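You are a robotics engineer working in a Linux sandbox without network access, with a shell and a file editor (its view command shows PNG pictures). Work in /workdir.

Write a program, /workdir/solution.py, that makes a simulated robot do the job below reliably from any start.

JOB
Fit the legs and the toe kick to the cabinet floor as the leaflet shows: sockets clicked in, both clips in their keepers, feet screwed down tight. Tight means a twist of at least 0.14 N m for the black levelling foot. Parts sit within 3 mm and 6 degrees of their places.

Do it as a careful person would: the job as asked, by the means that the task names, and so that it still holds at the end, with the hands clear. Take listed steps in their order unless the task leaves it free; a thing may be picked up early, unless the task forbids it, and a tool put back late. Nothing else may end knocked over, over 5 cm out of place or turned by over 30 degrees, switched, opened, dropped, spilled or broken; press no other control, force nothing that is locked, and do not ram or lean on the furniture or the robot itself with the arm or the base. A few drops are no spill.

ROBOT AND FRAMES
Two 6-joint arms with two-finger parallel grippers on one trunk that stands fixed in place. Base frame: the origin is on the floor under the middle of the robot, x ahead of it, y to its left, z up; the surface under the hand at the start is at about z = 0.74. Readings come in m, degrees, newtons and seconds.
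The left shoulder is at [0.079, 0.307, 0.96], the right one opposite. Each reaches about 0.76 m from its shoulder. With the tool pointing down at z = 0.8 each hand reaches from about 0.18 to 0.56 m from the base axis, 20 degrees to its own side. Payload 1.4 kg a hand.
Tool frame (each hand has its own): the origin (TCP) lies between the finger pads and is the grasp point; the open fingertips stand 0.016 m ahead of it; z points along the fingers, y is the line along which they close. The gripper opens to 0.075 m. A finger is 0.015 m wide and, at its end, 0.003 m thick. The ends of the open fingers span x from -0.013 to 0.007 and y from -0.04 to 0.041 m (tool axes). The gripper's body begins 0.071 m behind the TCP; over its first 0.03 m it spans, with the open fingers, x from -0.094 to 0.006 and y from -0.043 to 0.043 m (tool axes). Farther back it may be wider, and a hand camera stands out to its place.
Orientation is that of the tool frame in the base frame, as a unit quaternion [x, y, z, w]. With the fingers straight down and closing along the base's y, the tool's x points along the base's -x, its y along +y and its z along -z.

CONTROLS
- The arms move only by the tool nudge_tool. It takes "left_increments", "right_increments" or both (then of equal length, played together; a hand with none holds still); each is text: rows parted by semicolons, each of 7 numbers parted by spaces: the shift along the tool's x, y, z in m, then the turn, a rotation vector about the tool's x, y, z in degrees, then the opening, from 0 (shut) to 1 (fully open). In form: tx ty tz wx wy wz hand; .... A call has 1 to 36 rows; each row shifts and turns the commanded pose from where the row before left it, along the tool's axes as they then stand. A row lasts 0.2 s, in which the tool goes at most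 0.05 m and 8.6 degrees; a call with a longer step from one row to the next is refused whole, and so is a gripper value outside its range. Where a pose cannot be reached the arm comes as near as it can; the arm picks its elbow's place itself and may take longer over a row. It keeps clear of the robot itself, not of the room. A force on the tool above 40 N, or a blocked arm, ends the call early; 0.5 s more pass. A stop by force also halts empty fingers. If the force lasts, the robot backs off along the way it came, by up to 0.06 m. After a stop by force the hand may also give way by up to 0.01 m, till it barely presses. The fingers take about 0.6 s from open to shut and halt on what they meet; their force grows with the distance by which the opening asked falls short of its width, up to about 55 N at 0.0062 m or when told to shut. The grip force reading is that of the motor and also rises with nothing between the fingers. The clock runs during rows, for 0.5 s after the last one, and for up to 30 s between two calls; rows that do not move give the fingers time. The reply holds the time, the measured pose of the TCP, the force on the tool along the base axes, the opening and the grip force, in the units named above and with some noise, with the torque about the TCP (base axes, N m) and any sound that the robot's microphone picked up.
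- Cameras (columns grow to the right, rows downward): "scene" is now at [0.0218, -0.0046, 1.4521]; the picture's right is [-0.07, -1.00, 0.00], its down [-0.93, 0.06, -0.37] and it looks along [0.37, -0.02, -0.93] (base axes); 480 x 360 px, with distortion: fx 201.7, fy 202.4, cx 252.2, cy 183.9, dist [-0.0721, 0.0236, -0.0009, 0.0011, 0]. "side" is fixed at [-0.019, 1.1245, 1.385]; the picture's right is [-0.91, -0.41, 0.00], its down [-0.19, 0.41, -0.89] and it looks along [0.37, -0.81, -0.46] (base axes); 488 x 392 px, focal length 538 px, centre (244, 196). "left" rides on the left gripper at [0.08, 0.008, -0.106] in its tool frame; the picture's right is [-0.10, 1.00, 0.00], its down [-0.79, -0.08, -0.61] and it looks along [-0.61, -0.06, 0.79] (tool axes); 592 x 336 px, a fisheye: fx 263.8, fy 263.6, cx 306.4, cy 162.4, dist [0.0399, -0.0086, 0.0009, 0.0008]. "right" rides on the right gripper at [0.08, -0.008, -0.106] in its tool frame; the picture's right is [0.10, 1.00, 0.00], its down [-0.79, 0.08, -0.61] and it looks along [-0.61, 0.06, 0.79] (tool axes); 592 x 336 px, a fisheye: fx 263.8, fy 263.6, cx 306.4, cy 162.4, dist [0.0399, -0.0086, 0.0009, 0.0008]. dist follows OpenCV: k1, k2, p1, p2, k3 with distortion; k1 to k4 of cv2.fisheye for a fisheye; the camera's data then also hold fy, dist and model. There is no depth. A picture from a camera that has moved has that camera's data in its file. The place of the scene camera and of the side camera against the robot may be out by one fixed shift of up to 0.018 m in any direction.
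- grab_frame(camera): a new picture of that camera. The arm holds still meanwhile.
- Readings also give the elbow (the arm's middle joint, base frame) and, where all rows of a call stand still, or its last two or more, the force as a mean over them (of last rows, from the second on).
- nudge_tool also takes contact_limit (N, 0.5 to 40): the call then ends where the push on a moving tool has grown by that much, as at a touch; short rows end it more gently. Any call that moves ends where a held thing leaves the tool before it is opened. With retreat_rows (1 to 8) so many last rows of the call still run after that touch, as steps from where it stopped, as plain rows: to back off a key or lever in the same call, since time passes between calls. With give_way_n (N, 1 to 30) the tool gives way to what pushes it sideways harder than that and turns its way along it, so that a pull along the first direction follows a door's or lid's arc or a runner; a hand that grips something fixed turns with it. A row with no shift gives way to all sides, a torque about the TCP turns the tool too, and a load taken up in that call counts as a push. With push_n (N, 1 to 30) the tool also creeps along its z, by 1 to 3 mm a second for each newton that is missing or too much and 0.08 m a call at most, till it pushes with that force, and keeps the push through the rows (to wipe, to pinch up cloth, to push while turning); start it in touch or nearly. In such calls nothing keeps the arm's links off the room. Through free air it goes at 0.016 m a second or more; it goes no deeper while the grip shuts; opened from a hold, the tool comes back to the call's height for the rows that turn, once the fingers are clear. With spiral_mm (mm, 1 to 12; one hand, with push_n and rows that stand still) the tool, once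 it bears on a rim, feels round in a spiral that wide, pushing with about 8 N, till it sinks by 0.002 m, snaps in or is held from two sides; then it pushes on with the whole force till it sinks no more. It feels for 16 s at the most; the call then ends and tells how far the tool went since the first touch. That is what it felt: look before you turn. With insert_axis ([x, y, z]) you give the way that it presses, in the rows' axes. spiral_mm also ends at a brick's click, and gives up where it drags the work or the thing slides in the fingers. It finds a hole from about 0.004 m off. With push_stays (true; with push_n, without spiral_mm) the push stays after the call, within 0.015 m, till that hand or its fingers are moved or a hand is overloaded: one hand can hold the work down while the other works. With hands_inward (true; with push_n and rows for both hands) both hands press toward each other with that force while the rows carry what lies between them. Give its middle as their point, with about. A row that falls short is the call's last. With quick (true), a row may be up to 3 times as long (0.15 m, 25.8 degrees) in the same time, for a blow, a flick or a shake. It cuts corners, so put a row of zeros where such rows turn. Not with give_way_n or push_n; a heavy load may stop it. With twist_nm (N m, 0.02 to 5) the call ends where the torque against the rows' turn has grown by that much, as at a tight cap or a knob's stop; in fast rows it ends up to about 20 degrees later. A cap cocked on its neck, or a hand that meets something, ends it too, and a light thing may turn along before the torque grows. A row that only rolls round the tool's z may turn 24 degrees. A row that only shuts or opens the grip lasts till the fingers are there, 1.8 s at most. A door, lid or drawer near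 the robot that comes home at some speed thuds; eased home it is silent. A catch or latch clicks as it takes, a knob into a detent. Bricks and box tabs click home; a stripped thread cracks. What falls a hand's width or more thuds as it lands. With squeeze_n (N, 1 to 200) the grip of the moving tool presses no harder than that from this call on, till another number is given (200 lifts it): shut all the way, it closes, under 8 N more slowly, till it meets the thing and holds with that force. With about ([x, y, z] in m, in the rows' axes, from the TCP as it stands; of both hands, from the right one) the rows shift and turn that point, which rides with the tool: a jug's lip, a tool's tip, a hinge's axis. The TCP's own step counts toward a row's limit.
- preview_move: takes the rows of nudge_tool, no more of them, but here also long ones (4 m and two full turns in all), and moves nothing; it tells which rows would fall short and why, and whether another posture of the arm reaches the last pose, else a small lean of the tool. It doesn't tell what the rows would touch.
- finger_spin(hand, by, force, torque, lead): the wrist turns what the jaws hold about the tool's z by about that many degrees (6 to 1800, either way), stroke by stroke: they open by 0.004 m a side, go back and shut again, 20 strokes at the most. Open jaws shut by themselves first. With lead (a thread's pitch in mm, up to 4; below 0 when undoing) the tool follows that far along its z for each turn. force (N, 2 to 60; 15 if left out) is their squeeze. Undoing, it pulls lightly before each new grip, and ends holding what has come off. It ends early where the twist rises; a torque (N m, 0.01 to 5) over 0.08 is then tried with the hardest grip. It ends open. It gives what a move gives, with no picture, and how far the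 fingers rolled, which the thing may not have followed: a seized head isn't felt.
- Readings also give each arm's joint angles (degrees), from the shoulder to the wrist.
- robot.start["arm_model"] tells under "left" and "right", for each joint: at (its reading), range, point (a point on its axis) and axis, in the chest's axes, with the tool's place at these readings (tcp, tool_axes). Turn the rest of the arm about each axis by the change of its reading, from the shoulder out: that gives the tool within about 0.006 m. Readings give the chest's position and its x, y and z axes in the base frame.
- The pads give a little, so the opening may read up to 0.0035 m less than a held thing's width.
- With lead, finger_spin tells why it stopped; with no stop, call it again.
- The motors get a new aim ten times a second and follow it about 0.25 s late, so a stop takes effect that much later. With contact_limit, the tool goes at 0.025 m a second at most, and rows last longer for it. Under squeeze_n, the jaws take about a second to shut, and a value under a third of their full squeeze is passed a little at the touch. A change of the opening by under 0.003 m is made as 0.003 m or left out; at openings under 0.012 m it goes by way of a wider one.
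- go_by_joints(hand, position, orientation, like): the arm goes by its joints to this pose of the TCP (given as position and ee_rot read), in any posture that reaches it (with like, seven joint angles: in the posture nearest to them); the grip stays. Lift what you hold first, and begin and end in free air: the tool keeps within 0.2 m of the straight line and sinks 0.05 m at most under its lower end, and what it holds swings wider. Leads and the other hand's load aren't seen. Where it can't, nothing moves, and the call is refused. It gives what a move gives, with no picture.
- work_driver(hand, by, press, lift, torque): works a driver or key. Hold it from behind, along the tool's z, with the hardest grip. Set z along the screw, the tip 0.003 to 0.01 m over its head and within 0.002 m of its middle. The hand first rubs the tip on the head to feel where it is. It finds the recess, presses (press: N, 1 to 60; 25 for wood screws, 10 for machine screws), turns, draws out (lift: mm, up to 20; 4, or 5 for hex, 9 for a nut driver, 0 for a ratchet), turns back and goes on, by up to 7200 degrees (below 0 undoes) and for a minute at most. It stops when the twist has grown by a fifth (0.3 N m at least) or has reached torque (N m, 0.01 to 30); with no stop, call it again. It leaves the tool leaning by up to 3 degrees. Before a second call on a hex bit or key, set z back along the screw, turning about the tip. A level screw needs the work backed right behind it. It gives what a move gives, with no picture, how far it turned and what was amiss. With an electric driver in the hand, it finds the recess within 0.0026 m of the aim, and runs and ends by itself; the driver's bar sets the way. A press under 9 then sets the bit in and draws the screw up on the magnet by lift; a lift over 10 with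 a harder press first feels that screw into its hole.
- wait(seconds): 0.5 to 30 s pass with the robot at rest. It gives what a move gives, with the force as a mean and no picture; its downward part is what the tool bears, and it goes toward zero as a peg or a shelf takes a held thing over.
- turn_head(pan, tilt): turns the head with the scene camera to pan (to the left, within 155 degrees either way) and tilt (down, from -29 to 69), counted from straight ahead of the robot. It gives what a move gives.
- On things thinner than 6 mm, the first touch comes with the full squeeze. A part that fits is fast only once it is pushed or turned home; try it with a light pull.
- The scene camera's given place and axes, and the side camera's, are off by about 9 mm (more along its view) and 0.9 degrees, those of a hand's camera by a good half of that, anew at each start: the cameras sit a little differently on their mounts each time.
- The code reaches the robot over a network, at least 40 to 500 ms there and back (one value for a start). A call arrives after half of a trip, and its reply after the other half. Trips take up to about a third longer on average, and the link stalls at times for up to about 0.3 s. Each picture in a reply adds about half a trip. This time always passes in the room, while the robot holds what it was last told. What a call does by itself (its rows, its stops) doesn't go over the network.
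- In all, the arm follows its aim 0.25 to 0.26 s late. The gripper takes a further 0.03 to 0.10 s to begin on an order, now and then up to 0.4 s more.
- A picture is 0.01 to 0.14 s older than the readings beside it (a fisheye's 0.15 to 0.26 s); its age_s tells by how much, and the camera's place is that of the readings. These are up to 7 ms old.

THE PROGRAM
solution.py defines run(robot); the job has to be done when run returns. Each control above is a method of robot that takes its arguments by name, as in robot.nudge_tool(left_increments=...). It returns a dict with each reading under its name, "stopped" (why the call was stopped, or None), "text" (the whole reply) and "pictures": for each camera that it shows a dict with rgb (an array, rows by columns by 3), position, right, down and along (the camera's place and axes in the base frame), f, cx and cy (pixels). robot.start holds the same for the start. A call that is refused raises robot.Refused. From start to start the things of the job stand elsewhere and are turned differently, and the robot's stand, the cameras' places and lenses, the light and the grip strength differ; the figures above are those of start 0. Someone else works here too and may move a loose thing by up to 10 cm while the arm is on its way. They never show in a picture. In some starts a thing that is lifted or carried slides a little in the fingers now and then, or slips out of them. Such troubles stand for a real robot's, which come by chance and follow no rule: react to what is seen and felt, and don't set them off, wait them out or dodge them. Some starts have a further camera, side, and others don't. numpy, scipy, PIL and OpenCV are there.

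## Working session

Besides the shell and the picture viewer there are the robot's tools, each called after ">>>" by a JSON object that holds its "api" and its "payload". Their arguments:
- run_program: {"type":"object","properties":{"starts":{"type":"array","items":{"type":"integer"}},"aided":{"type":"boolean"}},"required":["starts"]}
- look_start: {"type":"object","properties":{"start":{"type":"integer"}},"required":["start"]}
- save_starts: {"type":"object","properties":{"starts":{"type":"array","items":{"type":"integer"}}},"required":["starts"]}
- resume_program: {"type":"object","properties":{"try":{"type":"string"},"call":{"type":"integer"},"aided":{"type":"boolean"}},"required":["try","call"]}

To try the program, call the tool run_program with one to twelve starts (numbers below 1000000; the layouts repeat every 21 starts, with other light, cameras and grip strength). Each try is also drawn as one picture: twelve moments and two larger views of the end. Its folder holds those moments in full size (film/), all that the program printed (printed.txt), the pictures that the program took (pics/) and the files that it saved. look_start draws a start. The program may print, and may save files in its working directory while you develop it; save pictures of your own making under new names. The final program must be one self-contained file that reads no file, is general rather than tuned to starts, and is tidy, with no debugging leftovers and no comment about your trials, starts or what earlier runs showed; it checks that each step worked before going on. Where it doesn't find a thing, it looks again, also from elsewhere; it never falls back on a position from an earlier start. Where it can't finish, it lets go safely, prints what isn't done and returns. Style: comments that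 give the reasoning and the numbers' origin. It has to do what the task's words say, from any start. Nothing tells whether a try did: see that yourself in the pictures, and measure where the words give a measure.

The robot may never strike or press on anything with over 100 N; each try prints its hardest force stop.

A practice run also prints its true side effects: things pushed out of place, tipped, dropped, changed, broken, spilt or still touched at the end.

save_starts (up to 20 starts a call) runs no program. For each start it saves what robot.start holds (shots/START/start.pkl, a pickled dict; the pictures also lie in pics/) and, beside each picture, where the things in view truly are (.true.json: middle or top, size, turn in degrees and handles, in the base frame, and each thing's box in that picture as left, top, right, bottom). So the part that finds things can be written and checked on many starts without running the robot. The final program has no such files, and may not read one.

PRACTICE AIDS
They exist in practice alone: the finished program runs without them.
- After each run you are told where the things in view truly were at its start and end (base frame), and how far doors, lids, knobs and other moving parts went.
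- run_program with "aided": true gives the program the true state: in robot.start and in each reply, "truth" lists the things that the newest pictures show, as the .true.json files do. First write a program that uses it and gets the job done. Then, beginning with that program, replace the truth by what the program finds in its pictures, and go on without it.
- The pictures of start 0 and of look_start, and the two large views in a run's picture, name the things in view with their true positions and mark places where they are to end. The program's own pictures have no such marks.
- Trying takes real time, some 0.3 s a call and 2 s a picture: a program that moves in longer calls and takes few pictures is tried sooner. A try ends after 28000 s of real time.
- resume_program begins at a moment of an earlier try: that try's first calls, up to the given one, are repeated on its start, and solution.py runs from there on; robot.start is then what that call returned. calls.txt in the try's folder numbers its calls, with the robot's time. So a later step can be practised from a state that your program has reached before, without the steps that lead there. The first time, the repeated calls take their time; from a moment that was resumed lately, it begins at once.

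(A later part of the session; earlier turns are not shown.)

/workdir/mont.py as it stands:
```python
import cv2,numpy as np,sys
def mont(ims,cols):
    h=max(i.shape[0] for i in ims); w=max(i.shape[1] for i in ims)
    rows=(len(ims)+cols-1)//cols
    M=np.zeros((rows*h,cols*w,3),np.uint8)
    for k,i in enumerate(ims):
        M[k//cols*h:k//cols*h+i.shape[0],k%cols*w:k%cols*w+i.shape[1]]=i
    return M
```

```bash
cd /workdir && ls -la && wc -l *.py && cat kin.py dev.py
```

```text
total 100
drwxr-xr-x  8 agent agent  4096 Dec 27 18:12 .
drwxr-xr-x 22 root  root   4096 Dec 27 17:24 ..
drwxr-xr-x  2 agent agent  4096 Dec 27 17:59 __pycache__
-rw-r--r--  1 agent agent  2068 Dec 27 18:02 cam.py
-rw-r--r--  1 agent agent  5230 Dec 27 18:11 dev.py
-rw-r--r--  1 agent agent  1889 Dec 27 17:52 kin.py
-rw-r--r--  1 agent agent   307 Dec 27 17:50 mont.py
drwxr-xr-x  2 agent agent  4096 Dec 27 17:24 pics
drwxr-xr-x  9 agent agent  4096 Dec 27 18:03 runs
-rw-r--r--  1 agent agent   696 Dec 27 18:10 shapes.py
-rw-r--r--  1 agent agent   828 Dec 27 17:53 sheet.py
drwxr-xr-x 26 agent agent  4096 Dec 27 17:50 shots
-rw-r--r--  1 agent agent  1801 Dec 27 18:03 solution.py
drwxr-xr-x  3 agent agent  4096 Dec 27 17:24 start0
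-rw-r--r--  1 agent agent   435 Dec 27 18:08 t1.py
-rw-r--r--  1 agent agent  1176 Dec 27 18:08 t2.py
-rw-r--r--  1 agent agent  2888 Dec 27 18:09 t3.py
-rw-r--r--  1 agent agent  2746 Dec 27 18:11 t4.py
-rw-r--r--  1 agent agent   631 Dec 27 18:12 t5.py
drwxr-xr-x  2 agent agent  4096 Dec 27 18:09 tmp
-rw-r--r--  1 agent agent   263 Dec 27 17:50 up.py
-rw-r--r--  1 agent agent 11706 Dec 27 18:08 vis.py
   36 cam.py
   99 dev.py
   40 kin.py
    8 mont.py
   10 shapes.py
   15 sheet.py
   31 solution.py
   10 t1.py
   24 t2.py
   50 t3.py
   46 t4.py
   11 t5.py
    6 up.py
  176 vis.py
  562 total
import numpy as np
from scipy.spatial.transform import Rotation as Rot
def rotv(v):
    v=np.asarray(v,float); a=np.linalg.norm(v)
    if a<1e-12: return np.eye(3)
    k=v/a; K=np.array([[0,-k[2],k[1]],[k[2],0,-k[0]],[-k[1],k[0],0]])
    return np.eye(3)+np.sin(a)*K+(1-np.cos(a))*K@K
def logr(R): return Rot.from_matrix(R).as_rotvec()
def Rz(d): return rotv([0,0,np.radians(d)])
def Ry(d): return rotv([0,np.radians(d),0])
def Rx(d): return rotv([np.radians(d),0,0])
def T(R=np.eye(3),p=(0,0,0)):
    M=np.eye(4); M[:3,:3]=R; M[:3,3]=p; return M
def inv(M): return T(M[:3,:3].T,-M[:3,:3].T@M[:3,3])
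DOWN=np.diag([-1.,1,-1])
def ori(yaw,pitch=0,roll=0): return Rz(yaw)@Ry(-pitch)@Rz(roll)@DOWN
class Kin:
    def __init__(s,m,chest=(0,0,0.96)):
        s.m=m; s.at=np.array(m['at']); s.P=np.array(m['point'])+chest; s.A=np.array(m['axis']); s.rng=np.array(m['range'])
        R=np.array(m['tool_axes']); u,_,vt=np.linalg.svd(R.T); s.T0=T(u@vt,np.array(m['tcp'])+chest)
    def frames(s,q):
        M=np.eye(4); out=[]
        for i in range(7):
            if i!=2:
                R=rotv(s.A[i]/np.linalg.norm(s.A[i])*np.radians(q[i]-s.at[i])); M=M@T(R,s.P[i]-R@s.P[i])
            out.append(M)
        return out
    def fk(s,q): return s.frames(q)[-1]@s.T0
if __name__=='__main__':
    import pickle
    np.set_printoptions(precision=4,suppress=True,linewidth=150)
    for st in (0,1,5,9):
        S=pickle.load(open(f'shots/{st}/start.pkl','rb'))
        for h in ('left','right'):
            k=Kin(S['arm_model'][h])
            q=[0,0,0,90,90,90,0]
            F=k.frames(q)
            print(st,h,'pts',[ (F[i][:3,:3]@k.P[i]+F[i][:3,3]) for i in (0,1,3,4,5,6)])
            print('   axes',[ (F[i][:3,:3]@k.A[i]).round(3) for i in (0,1,3,4,5,6)])
            print('   tcp',k.fk(q)[:3,3],k.fk(q)[:3,:3].round(3).tolist(), S['chest position'],S['chest axes'][0], S[h+'_position'])
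import numpy as np, pickle, time
from kin import *
np.set_printoptions(precision=4,suppress=True,linewidth=170)
SIDE={'left':1,'right':-1}
L1=0.264; L2=np.hypot(0.245,0.06); A2=np.degrees(np.arctan2(0.06,0.245)); L3=0.074
TOOL=np.array([0.044,0,0.1663])
LO=np.array([-148,-88,0,2,-88,2,-118.]); HI=np.array([173,118,0,175,88,178,118.])
def ik(h,M):
    s=SIDE[h]; R=M[:3,:3]; W=M[:3,3]-R@TOOL-[0.06,0.3*s,0.96]
    az=np.degrees(np.arctan2(W[1],W[0])); Rl=Rz(-az)@R; z=Rl[:,2]
    b=np.degrees(np.arcsin(np.clip(z[1],-1,1))); p=np.degrees(np.arctan2(z[0],-z[2]))
    X=(Ry(-p)@Rx(b)).T@Rl@DOWN.T; roll=np.degrees(np.arctan2(X[1,0],X[0,0]))
    r=np.hypot(W[0],W[1])-0.02-L3*np.sin(np.radians(p)); hh=W[2]+L3*np.cos(np.radians(p))
    d=np.hypot(r,hh); c=(d*d-L1*L1-L2*L2)/(2*L1*L2)
    if abs(c)>1: return None
    e=np.degrees(np.arccos(c))
    q2=np.degrees(np.arctan2(r,hh)-np.arctan2(L2*np.sin(np.radians(e)),L1+L2*np.cos(np.radians(e))))
    q4=e+A2
    return np.array([-s*az,q2,0,q4,180-p-q2-q4,90+s*b,s*roll])
def fk(h,q):
    s=SIDE[h]; az=-s*q[0]; p=180-q[1]-q[3]-q[4]; a=np.radians([q[1],q[1]+q[3]-A2,p])
    r=0.02+L1*np.sin(a[0])+L2*np.sin(a[1])+L3*np.sin(a[2]); z=L1*np.cos(a[0])+L2*np.cos(a[1])-L3*np.cos(a[2])
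    R=Rz(az)@Ry(-p)@Rx(s*(q[5]-90))@Rz(s*q[6])@DOWN
    return T(R,Rz(az)@[r,0,z]+[0.06,0.3*s,0.96]+R@TOOL)
def ok(q): return q is not None and np.all(q>=LO-1e-9) and np.all(q<=HI+1e-9)
def pose(r,h): return T(Rot.from_quat(r[h+'_ee_rot']).as_matrix(),r[h+'_position'])
def fmt(rows): return ';'.join(' '.join('%.5f'%v for v in r) for r in rows)
def seg(A,B,g,step=0.04,ang=8):
    rv=logr(A[:3,:3].T@B[:3,:3]); dp=B[:3,3]-A[:3,3]
    n=max(1,int(np.ceil(max(np.linalg.norm(dp)/step,np.degrees(np.linalg.norm(rv))/ang))))
    R=A[:3,:3]; out=[]
    for i in range(n):
        out.append([*(R.T@dp/n),*np.degrees(rv/n),g]); R=R@rotv(rv/n)
    return out
def diff(A,B): return (A[:3,3]-B[:3,3])*1000, np.degrees(logr(A[:3,:3]@B[:3,:3].T))
class Bot:
    def __init__(s,robot):
        s.robot=robot; s.r=robot.start; s.cmd={h:pose(s.r,h) for h in SIDE}; s.g={h:1. for h in SIDE}; s.n=0
        s.truth=s.r.get('truth')
    def upd(s,r):
        if 't' in r: s.r=r
        if r.get('truth'): s.truth=r['truth']
        return r
    def rep(s,h,tag=''):
        r=s.r; e=diff(pose(r,h),s.cmd[h])
        print(tag,h,'t',r['t'],'at',r[h+'_position'],'err',e[0].round(1),e[1].round(1),'F',r.get(h+'_mean force',r[h+'_force']),'M',r[h+'_ft_torque'],'w',r[h+'_gripper_width'],r[h+'_grasp_force'],'q',r[h+'_joint angles'],'stop',r['stopped'],[l for l in r['text'].split('\n') if not l.startswith(('left_','right_','chest','head','t:')) and 'joints allow' not in l])
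    def go(s,h,B,g=None,step=0.04,ang=8,still=0,tag='',**k):
        if g is not None: s.g[h]=g
        if not ok(ik(h,B)): print('UNREACHABLE',B[:3,3],ik(h,B)); return None
        rows=seg(s.cmd[h],B,s.g[h],step,ang)+[[0,0,0,0,0,0,s.g[h]]]*still
        while rows:
            r=s.upd(s.robot.nudge_tool(**{h+'_increments':fmt(rows[:36])},**k)); rows=rows[36:]
        s.cmd[h]=B.copy(); s.rep(h,tag)
        if r['stopped'] or 'out of reach' in r['text']: s.cmd[h]=pose(r,h)
        return r
    def goj(s,h,B,g=None,still=0,tag=''):
        if g is not None: s.g[h]=g
        qb=ik(h,B)
        if not ok(qb): print('UNREACHABLE',B[:3,3],qb); return None
        qa=ik(h,s.cmd[h]); qa=np.array(s.r[h+'_joint angles']) if qa is None else qa
        n=max(1,int(np.abs(qb-qa).max()/6)); rows=[]; A=s.cmd[h]
        for i in range(1,n+1):
            M=fk(h,qa+(qb-qa)*i/n); rows+=seg(A,M,s.g[h],0.048,8.4); A=M
        rows+=[[0,0,0,0,0,0,s.g[h]]]*still
        s.cmd[h]=B.copy()
        while rows:
            r=s.upd(s.robot.nudge_tool(**{h+'_increments':fmt(rows[:36])})); rows=rows[36:]
            if r['stopped'] or 'out of reach' in r['text']: s.rep(h,tag); s.cmd[h]=pose(r,h); return r
        s.rep(h,tag)
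        return r
    def grip(s,h,g,n=4,**k):
        s.g[h]=g
        r=s.upd(s.robot.nudge_tool(**{h+'_increments':fmt([[0,0,0,0,0,0,g]]*n)},**k)); s.rep(h,'grip'); return r
    def shot(s,cam,tag=''):
        r=s.robot.grab_frame(camera=cam); s.upd(r)
        p=r['pictures'][cam]
        pickle.dump({'pic':p,'read':{k:v for k,v in s.r.items() if k not in('pictures','truth')},'truth':r.get('truth'),'cam':cam,'tag':tag},open('shot%03d.pkl'%s.n,'wb')); print('shot',s.n,cam,tag); s.n+=1
        return p
if __name__=='__main__':
    S=pickle.load(open('shots/1/start.pkl','rb'))
    for h in SIDE:
        k=Kin(S['arm_model'][h])
        for q in ([10,20,0,80,50,70,30],[-30,50,0,40,20,120,-80]):
            print(q,ik(h,k.fk(q)))
    for z in (0.76,0.80,0.86):
      for roll in (0,45,90,110):
        out=[]
        for p in (0,10,20,30,45,60,75):
            best=0;near=None
            for r in np.arange(0.05,0.85,0.002):
                if ok(ik('right',T(ori(0,p,roll),[0.06+r,-0.3,z]))): best=r; near=near or r
            out.append('%.2f-%.3f'%(near or 0,best))
        print(z,roll,out)
IDX=[0,1,3,4,5,6]
def jac(h,q):
    M=fk(h,q); J=np.zeros((6,7))
    for k in IDX:
        d=np.zeros(7); d[k]=0.01; N=fk(h,q+d); J[:,k]=np.r_[N[:3,3]-M[:3,3],logr(N[:3,:3]@M[:3,:3].T)]/np.radians(0.01)
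    return J[:,IDX]
```

```bash
cd /workdir && cat cam.py vis.py shapes.py sheet.py
```

```text
import numpy as np, cv2, pickle, glob
from kin import *
class Cam:
    def __init__(s,p):
        s.rgb=p['rgb']; s.f=np.array([p['f'],p.get('fy',p['f'])]); s.c=np.array([p['cx'],p['cy']]); s.model=p.get('model'); s.k=np.array(p.get('dist',np.zeros(5)),float)
        u,_,vt=np.linalg.svd(np.c_[p['right'],p['down'],p['along']]); s.M=T(u@vt,p['position'])
    def pix(s,X):
        X=np.asarray(X,float); k=s.k
        if s.model=='fisheye':
            r=np.hypot(X[...,0],X[...,1])+1e-12; t=np.arctan2(r,X[...,2]); t2=t*t
            uv=X[...,:2]*(t*(1+t2*(k[0]+t2*(k[1]+t2*(k[2]+t2*k[3]))))/r)[...,None]
        else:
            x=X[...,0]/X[...,2]; y=X[...,1]/X[...,2]; r2=x*x+y*y; g=1+r2*(k[0]+r2*(k[1]+r2*k[4]))
            uv=np.stack([x*g+2*k[2]*x*y+k[3]*(r2+2*x*x),y*g+k[2]*(r2+2*y*y)+2*k[3]*x*y],-1)
        return uv*s.f+s.c
    def ray(s,uv):
        d=(np.asarray(uv,float)-s.c)/s.f; k=s.k
        if s.model=='fisheye':
            r=np.linalg.norm(d,axis=-1)+1e-12; t=r.copy()
            for _ in range(8): t2=t*t; t=r/(1+t2*(k[0]+t2*(k[1]+t2*(k[2]+t2*k[3]))))
            return np.concatenate([d*(np.sin(t)/r)[...,None],np.cos(t)[...,None]],-1)
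        x=d.copy()
        for _ in range(12):
            X=np.concatenate([x,np.ones(x.shape[:-1]+(1,))],-1); x=x+(d-(s.pix(X)-s.c)/s.f)
        X=np.concatenate([x,np.ones(x.shape[:-1]+(1,))],-1); return X/np.linalg.norm(X,axis=-1,keepdims=True)
    def proj(s,P,M=None):
        M=s.M if M is None else M
        return s.pix((np.asarray(P)-M[:3,3])@M[:3,:3])
    def onz(s,uv,z,M=None):
        M=s.M if M is None else M
        d=s.ray(uv)@M[:3,:3].T; return M[:3,3]+d*((z-M[2,3])/d[...,2])[...,None]
def load(run,i): return pickle.load(open(sorted(glob.glob(f'/workdir/runs/{run}*'))[-1]+f'/shot{i:03d}.pkl','rb'))
def xf(M,P): return np.asarray(P)@M[:3,:3].T+M[:3,3]
def ortho(c,F,x0,x1,y0,y1,res,M=None):
    X,Y=np.meshgrid(np.arange(x0,x1,res),np.arange(y1,y0,-res)); uv=c.proj(xf(F,np.stack([X,Y,0*X],-1)),M).astype(np.float32)
    return cv2.remap(c.rgb,uv[...,0],uv[...,1],cv2.INTER_CUBIC)
import numpy as np, cv2
from scipy.spatial import ConvexHull
from kin import *
from cam import Cam, xf
def unit(v): return v/(np.linalg.norm(v,axis=-1,keepdims=True)+1e-12)
def twist(d): return T(rotv(d[3:]),d[:3])
def untwist(M): return np.r_[M[:3,3],logr(M[:3,:3])]
def adjoint(M):
    R=M[:3,:3]; A=np.zeros((6,6)); A[:3,:3]=A[3:,3:]=R; A[:3,3:]=np.cross(M[:3,3],R.T).T; return A
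MAT,WOOD,BLACK,GREY,BLUE,BROWN,FINGER,ROOM=range(8)
TONE=np.array([[0,-.16,-.13],[.6,.2,-.36],[-.7,0,0],[.2,0,.02],[-.15,-.42,.45],[-.6,.2,0],[-.4,0,0],[.3,0,-.1]])
CHROMA=np.array([1,2.5,2.0])
class Convex:
    def __init__(s,pts,stuff,edges=True):
        pts=np.asarray(pts,float); h=ConvexHull(pts); eq=h.equations; s.stuff=stuff; s.pts=pts
        s.planes=eq[np.unique(eq.round(5)+0.,axis=0,return_index=True)[1]]
        s.lines=[pts[np.intersect1d(h.simplices[i],h.simplices[j])] for i in range(len(eq)) for j in h.neighbors[i] if i<j and eq[i,:3]@eq[j,:3]<0.97] if edges else []
    def hit(s,o,d):
        den=d@s.planes[:,:3].T; den=np.where(np.abs(den)<1e-9,1e-9,den); t=-(s.planes[:,:3]@o+s.planes[:,3])/den
        near=np.where(den<0,t,-np.inf); k=near.argmax(1); t0=near.max(1)
        return np.where((t0<np.where(den>0,t,np.inf).min(1))&(t0>0),t0,np.inf),s.planes[k,:3]
    def edges(s,o,step): return [line(a,b,step) for a,b in s.lines]
def line(a,b,step):
    n=max(1,int(np.linalg.norm(b-a)/step)); return a+np.outer((np.arange(n)+.5)/n,b-a),np.tile(unit(b-a),(n,1))
def circle(c,r,step,u=np.array([1.,0,0]),v=np.array([0,1.,0])):
    n=max(10,int(2*np.pi*r/step)); a=np.arange(n)[:,None]*2*np.pi/n
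    return c+r*(np.cos(a)*u+np.sin(a)*v),np.cos(a)*v-np.sin(a)*u
def box(x,y,z,stuff,edges=True): return Convex([[a,b,c] for a in x for b in y for c in z],stuff,edges)
class Tube:
    def __init__(s,xy,r,z,stuff,bore=0.,rims=(0,1)):
        s.c=np.array([*xy,0.]); s.r=r; s.z=z; s.stuff=stuff; s.bore=bore; s.rims=rims
        s.pts=np.array([s.c+[a,b,c] for a in(-r,r) for b in(-r,r) for c in z])
    def hit(s,o,d):
        o=o-s.c; a=d[:,0]**2+d[:,1]**2+1e-12; b=d[:,:2]@o[:2]; c=o[:2]@o[:2]
        tz=((s.z[1] if o[2]>s.z[1] else s.z[0])-o[2])/(d[:,2]+1e-12); rr=np.hypot(o[0]+tz*d[:,0],o[1]+tz*d[:,1])
        t=np.where((tz>0)&(rr<=s.r)&(rr>=s.bore),tz,np.inf); n=np.tile([0,0,np.sign(o[2]-s.z[1])],(len(d),1))
        for r,side in ((s.r,-1),(s.bore,1))[:1+(s.bore>0)]:
            disc=b*b-a*(c-r*r); tw=(-b+side*np.sqrt(np.maximum(disc,0)))/a; p=o+tw[:,None]*d
            m=(disc>0)&(tw>0)&(tw<t)&(p[:,2]>=s.z[0])&(p[:,2]<=s.z[1]); t=np.where(m,tw,t); n[m]=-side*p[m]*[1,1,0]/r
        return t,n
    def edges(s,o,step):
        out=[circle(s.c+[0,0,s.z[k]],s.r,step) for k in s.rims]
        if s.bore: out.append(circle(s.c+[0,0,s.z[1]],s.bore,step))
        v=(o-s.c)[:2]; dist=np.linalg.norm(v)
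        if dist>s.r and s.z[1]-s.z[0]>step:
            for a in np.arctan2(v[1],v[0])+np.array([1,-1])*np.arccos(s.r/dist):
                p=s.c+[s.r*np.cos(a),s.r*np.sin(a),0]; out.append(line(p+[0,0,s.z[0]],p+[0,0,s.z[1]],step))
        return out
class Ball:
    def __init__(s,c,r,stuff): s.c=np.array(c,float); s.r=r; s.stuff=stuff; s.pts=np.array([s.c-r,s.c+r])
    def hit(s,o,d):
        o=o-s.c; b=d@o; disc=b*b-(o@o-s.r**2); t=-b-np.sqrt(np.maximum(disc,0))
        return np.where((disc>0)&(t>0),t,np.inf),(o+t[:,None]*d)/s.r
    def edges(s,o,step):
        w=unit(o-s.c); u=unit(np.cross(w,[0.01,0.02,1])); return [circle(s.c,s.r,step,u,np.cross(w,u))]
class Shape:
    def __init__(s,solids):
        s.solids=solids; p=np.vstack([k.pts for k in solids]); s.mid=(p.min(0)+p.max(0))/2; s.radius=np.linalg.norm(p-s.mid,axis=1).max()
def cast(bodies,d,table=None):
    """bodies: (shape, pose in camera). table: pose of table plane in the camera."""
    t=np.full(len(d),9.); stuff=np.full(len(d),ROOM); who=np.full(len(d),-1); nrm=-d.copy()
    if table is not None:
        up=table[:3,2]; tt=(table[:3,3]@up)/(d@up-1e-12); m=(tt>0)&(tt<1.3); t[m]=tt[m]; stuff[m]=MAT; nrm[m]=up
    for i,(shape,X) in enumerate(bodies):
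        c=xf(X,shape.mid); idx=np.flatnonzero(c@c-np.maximum(d@c,0)**2<shape.radius**2)
        if not len(idx): continue
        R=X[:3,:3]; o=-R.T@X[:3,3]; dl=d[idx]@R
        for k in shape.solids:
            tk,nk=k.hit(o,dl); m=tk<t[idx]
            if m.any(): j=idx[m]; t[j]=tk[m]; stuff[j]=k.stuff; who[j]=i; nrm[j]=nk[m]@R.T
    return t,stuff,who,nrm
def lookup(img,uv):
    sh=uv.shape[:-1]; uv=uv.reshape(-1,2).astype(np.float32); n=len(uv); w=1024; pad=-n%w
    uv=np.vstack([uv,np.zeros((pad,2),np.float32)]).reshape(-1,w,2)
    out=cv2.remap(img,uv,None,cv2.INTER_LINEAR,borderMode=cv2.BORDER_REPLICATE)
    return out.reshape((-1,)+img.shape[2:])[:n].reshape(sh+img.shape[2:])
class View(Cam):
    def __init__(s,p):
        super().__init__(p); s.img=s.rgb.astype(np.float32); l=np.log(cv2.GaussianBlur(s.img,(0,0),0.6)+8)
        s.tone=(np.stack([l.mean(-1),l[...,0]-l[...,1],l[...,2]-l[...,1]],-1)*CHROMA).astype(np.float32); s._soft={}
        s.size=np.array(s.rgb.shape[1::-1])
    def soft(s,sig):
        if sig not in s._soft: s._soft[sig]=cv2.GaussianBlur(s.tone,(0,0),sig) if sig>0.7 else s.tone
        return s._soft[sig]
    def inside(s,uv,margin=4):
        m=np.all((uv>margin)&(uv<s.size-1-margin),-1)
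        return m&(np.linalg.norm(uv-s.c,axis=-1)<285) if s.model=='fisheye' else m
class Outline:
    """The edges of a shape that a camera should see."""
    def __init__(s,view,shape,X,others=(),table=None,gap=2.0,clear=1.0):
        R=X[:3,:3]; o=-R.T@X[:3,3]; step=max(gap*np.linalg.norm(xf(X,shape.mid))/view.f[0],shape.radius/70)
        runs=[e for k in shape.solids for e in k.edges(o,step)]
        P=np.vstack([e[0] for e in runs]); D=np.vstack([e[1] for e in runs]); run=np.repeat(np.arange(len(runs)),[len(e[0]) for e in runs])
        C=xf(X,P); uv=view.pix(C); m=view.inside(uv)&(C[:,2]>0.02); P,D,run,C,uv=P[m],D[m],run[m],C[m],uv[m]
        along=view.pix(C+1e-4*D@R.T)-uv; w=np.minimum(np.linalg.norm(along,axis=1)*step/1e-4/2,2.); n=unit(along)[:,::-1]*[1,-1]
        dist=np.linalg.norm(C,axis=1); bodies=[(shape,X),*others]
        N=len(P); t,stuff,who,nrm=[a.reshape((2,N)+a.shape[1:]) for a in cast(bodies,view.ray(np.vstack([uv+.25*n,uv-.25*n])),table)]
        px=dist/view.f[0]
        seen=(t.min(0)>dist-4*px)&((who==0)&(np.abs(t-dist)<6*px)).any(0)
        same=stuff[0]==stuff[1]; flat=(nrm[0]*nrm[1]).sum(-1)>0.9
        seen&=~(same&flat&(np.abs(t[0]-t[1])<0.004))
        if clear>0.3 and others:
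            idx=np.flatnonzero(seen); u=unit(along[idx]); ring=np.vstack([uv[idx]+clear*v for v in (n[idx],-n[idx],u,-u)])
            t2=cast(others,view.ray(ring))[0].reshape(4,-1).min(0); seen[idx]&=t2>dist[idx]-0.004
        expect=(TONE[stuff[0]]-TONE[stuff[1]])*CHROMA
        s.signed=(~same&(np.linalg.norm(expect,axis=1)>0.4)&~((stuff==ROOM).any(0)&(stuff==GREY).any(0)))[seen]
        s.expect=unit(expect)[seen]; s.P=P[seen]; s.n=n[seen]; s.uv=uv[seen]; s.run=run[seen]; s.stuff=stuff[:,seen]
        s.w=(w*np.where(same|(stuff==FINGER).any(0)&(stuff==BLACK).any(0),0.4,1))[seen]
        C=C[seen]; G=np.stack([(view.pix(C+1e-5*R[:,k])-s.uv)/1e-5 for k in range(3)],-1)
        s.J=np.concatenate([G,np.cross(s.P[:,None],G)],-1)
    def evidence(s,g):
        size=np.linalg.norm(g,axis=-1); along=(g*s.expect).sum(-1)
        return np.where(s.signed,np.clip(1.5*along-0.5*size,0,None),size)
def root(C):
    w,V=np.linalg.eigh(C); return V*np.sqrt(np.maximum(w,0))
def search(view,ol,S,sig,rng,tries=600):
    """Random search in the prior (factor S) on a blurred picture; returns z and score."""
    keep=np.arange(len(ol.P))[::max(1,len(ol.P)//160)]; img=view.soft(sig)
    uv,n,J,w,ex,sg=ol.uv[keep],ol.n[keep],ol.J[keep]@S,ol.w[keep],ol.expect[keep],ol.signed[keep]
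    def score(z):
        p=uv+np.einsum('nik,hk->hni',J,z); g=lookup(img,p+sig*n)-lookup(img,p-sig*n)
        size=np.linalg.norm(g,axis=-1); e=np.where(sg,np.clip(1.5*(g*ex).sum(-1)-0.5*size,0,None),size)
        return (e/(e+0.25))@w/w.sum()-0.004*(z*z).sum(1)
    return score
def fit(view,shape,X0,cov,others=(),table=None,seed=0,rounds=3,clear=2.0,coarse=True):
    rng=np.random.default_rng(seed); S=root(cov); z=np.zeros(6); X=X0
    ol=Outline(view,shape,X,others,table,clear=clear)
    if len(ol.P)<12: return None
    if coarse:
        Jn=np.einsum('ni,nik->nk',ol.n,ol.J@S); A=Jn.T@(Jn*ol.w[:,None])/ol.w.sum(); spread=np.sqrt(np.linalg.eigvalsh(A)[-1])
        reach=1.3*spread
        while reach>1.0:
            sig=float(np.clip(np.round(reach/4*2)/2,1,4)); sc=search(view,ol,S,sig,rng)
            w,V=np.linalg.eigh(A); scale=np.minimum(1.2,reach/np.sqrt(np.maximum(w,1e-9)))*np.where(np.sqrt(np.maximum(w,0))<sig/2,0.0,1)
            cand=np.vstack([np.zeros(6),rng.normal(size=(900 if reach>spread else 300,6))*scale@V.T])
            val=sc(cand)+0.004*(cand*cand).sum(1)-0.004*((cand+z)**2).sum(1)
            top=np.argsort(-val)[:6]; best=cand[top[0]]
            more=np.vstack([cand[top],np.repeat(cand[top],40,0)+rng.normal(size=(240,6))*np.minimum(scale,sig/np.sqrt(np.maximum(w,1e-9)))@V.T])
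            val=sc(more)+0.004*(more*more).sum(1)-0.004*((more+z)**2).sum(1)
            z=z+more[val.argmax()]; X=X0@twist(S@z); reach/=2.5
            ol=Outline(view,shape,X,others,table,clear=clear)
            if len(ol.P)<12: return None
    for k in range(rounds):
        if k: ol=Outline(view,shape,X,others,table,clear=clear)
        if len(ol.P)<12: return None
        off,strength=snap(view,ol,2.5 if k==0 else 1.75)
        Jn=np.einsum('ni,nik->nk',ol.n,ol.J); JS=Jn@S; dz=np.zeros(6)
        for c in (1.5,1.0,0.7,0.7):
            res=off-JS@dz; w=ol.w*strength/(1+(res/c)**2)**2/0.8**2
            dz=np.linalg.solve(JS.T@(JS*w[:,None])+np.eye(6),JS.T@(w*off)-z)
        z=z+dz; X=X0@twist(S@z)
    res=off-JS@dz; good=strength*np.exp(-0.5*(res/0.8)**2)
    return dict(X=X,info=Jn.T@(Jn*w[:,None]),quality=good@ol.w/ol.w.sum(),support=good@ol.w,z=z,ol=ol,res=res,w=w,off=off)
def snap(view,ol,reach):
    s=np.arange(-reach-1,reach+1.01,0.25); t=ol.n[:,::-1]*[1,-1]
    base=ol.uv[:,None]+s[:,None]*ol.n[:,None]
    def profile(img): return sum(lookup(img,base+k*t[:,None]) for k in (-1,0,1))/3
    p=profile(view.tone); g=p[:,8:]-p[:,:-8]; s=s[4:-4]
    e=ol.evidence(g.transpose(1,0,2)).T
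    peak=np.zeros_like(e,bool); peak[:,1:-1]=(e[:,1:-1]>=e[:,:-2])&(e[:,1:-1]>e[:,2:])
    val=np.where(peak,e/(e+0.15)*np.exp(-0.5*(s/reach)**2),0); k=val.argmax(1); i=np.arange(len(k))
    # refine on plain pixel values: the logarithm pulls an edge toward its dark side
    q=profile(view.img); h=q[:,8:]-q[:,:-8]; m=(h*unit(h[i,k])[:,None]).sum(-1)
    near=np.abs(s-s[k][:,None])<=1.01; top=np.where(near,m,0).max(1,keepdims=True); wt=np.where(near,np.clip(m-0.7*top,0,None),0)+1e-9
    return (wt*s).sum(1)/wt.sum(1),np.where(val[i,k]>0,e[i,k]**2/(e[i,k]**2+0.12**2),0)
def draw(view,ols,scale=2,crop=None,gamma=0.7):
    im=(255*(view.rgb[:,:,::-1]/255.)**gamma).astype('uint8'); im=cv2.resize(im,None,fx=scale,fy=scale,interpolation=cv2.INTER_CUBIC)
    for ol in ols:
        for p,sg in zip(ol.uv,ol.signed):
            x,y=np.round((p+.5)*scale-.5).astype(int); cv2.circle(im,(x,y),0 if scale<4 else 1,(0,0,255) if sg else (0,255,255),-1)
    if crop is not None: x0,y0,x1,y1=[max(0,int(v*scale)) for v in crop]; im=im[y0:y1,x0:x1]
    return np.ascontiguousarray(im[::-1,::-1] if view.model=='fisheye' else im)
def sigma(t,r): return np.diag(np.r_[np.broadcast_to(t,3)/1000,np.radians(np.broadcast_to(r,3))]**2)
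def moved(cov,X):
    """cov of a twist in frame A, as cov of the twist of a body that has pose X in A."""
    A=adjoint(inv(X)); return A@cov@A.T
from vis import *
def mm(*v): return np.array(v)/1000
def panel_shape(hx=130,hs=24,y1=80,y2=-45,r=4.5):
    return Shape([box(mm(-190,190),mm(-119.5,120),mm(-18,0),WOOD),box(mm(-190,190),mm(-120,-119.5),mm(-18,-0.05),BLACK)]+
      [Tube(mm(sx*hx+k*hs,y),r/1000,mm(-1,0.05),BLACK,rims=(1,)) for sx in(-1,1) for k in(-1,1) for y in(y1,y2)])
def finger_shape(s):
    return Shape([Convex(mm([4,0,16],[-3,0,16],[4,3*s,16],[-3,3*s,16],[6,0,-71],[-75,0,-71],[6,22*s,-71],[-75,22*s,-71]),FINGER)])
FING={s:finger_shape(s) for s in (1,-1)}
BODY=Shape([box(mm(-94,6),mm(-50,50),mm(-130,-66),FINGER,False)])
def hand_bodies(CT,width): return [(FING[s],CT@T(p=[0,s*width/2,0])) for s in(1,-1)]+[(BODY,CT)]
import sys,pickle,cv2,glob
from mont import mont
# sheet.py run cols scale ids...
run=sorted(glob.glob(f'runs/{sys.argv[1]}*'))[-1]; cols=int(sys.argv[2]); s=float(sys.argv[3]); ims=[]
crop=None
for a in sys.argv[4:]:
    if ',' in a: crop=list(map(int,a.split(','))); continue
    for i in (range(int(a.split('-')[0]),int(a.split('-')[1])+1) if '-' in a else [int(a)]):
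        d=pickle.load(open(f'{run}/shot{i:03d}.pkl','rb')); im=d['pic']['rgb'][:,:,::-1]
        if d['cam'] in('left','right'): im=im[::-1,::-1]
        if crop: im=im[crop[1]:crop[3],crop[0]:crop[2]]
        im=(255*(im/255.)**0.7).astype('uint8')
        im=cv2.resize(im,None,fx=s,fy=s,interpolation=cv2.INTER_CUBIC)
        cv2.putText(im,f"{i} {d['cam']} {d['tag']}",(5,20),0,0.6,(0,255,255),2); ims.append(im)
cv2.imwrite('tmp/a.png',mont(ims,cols))
```

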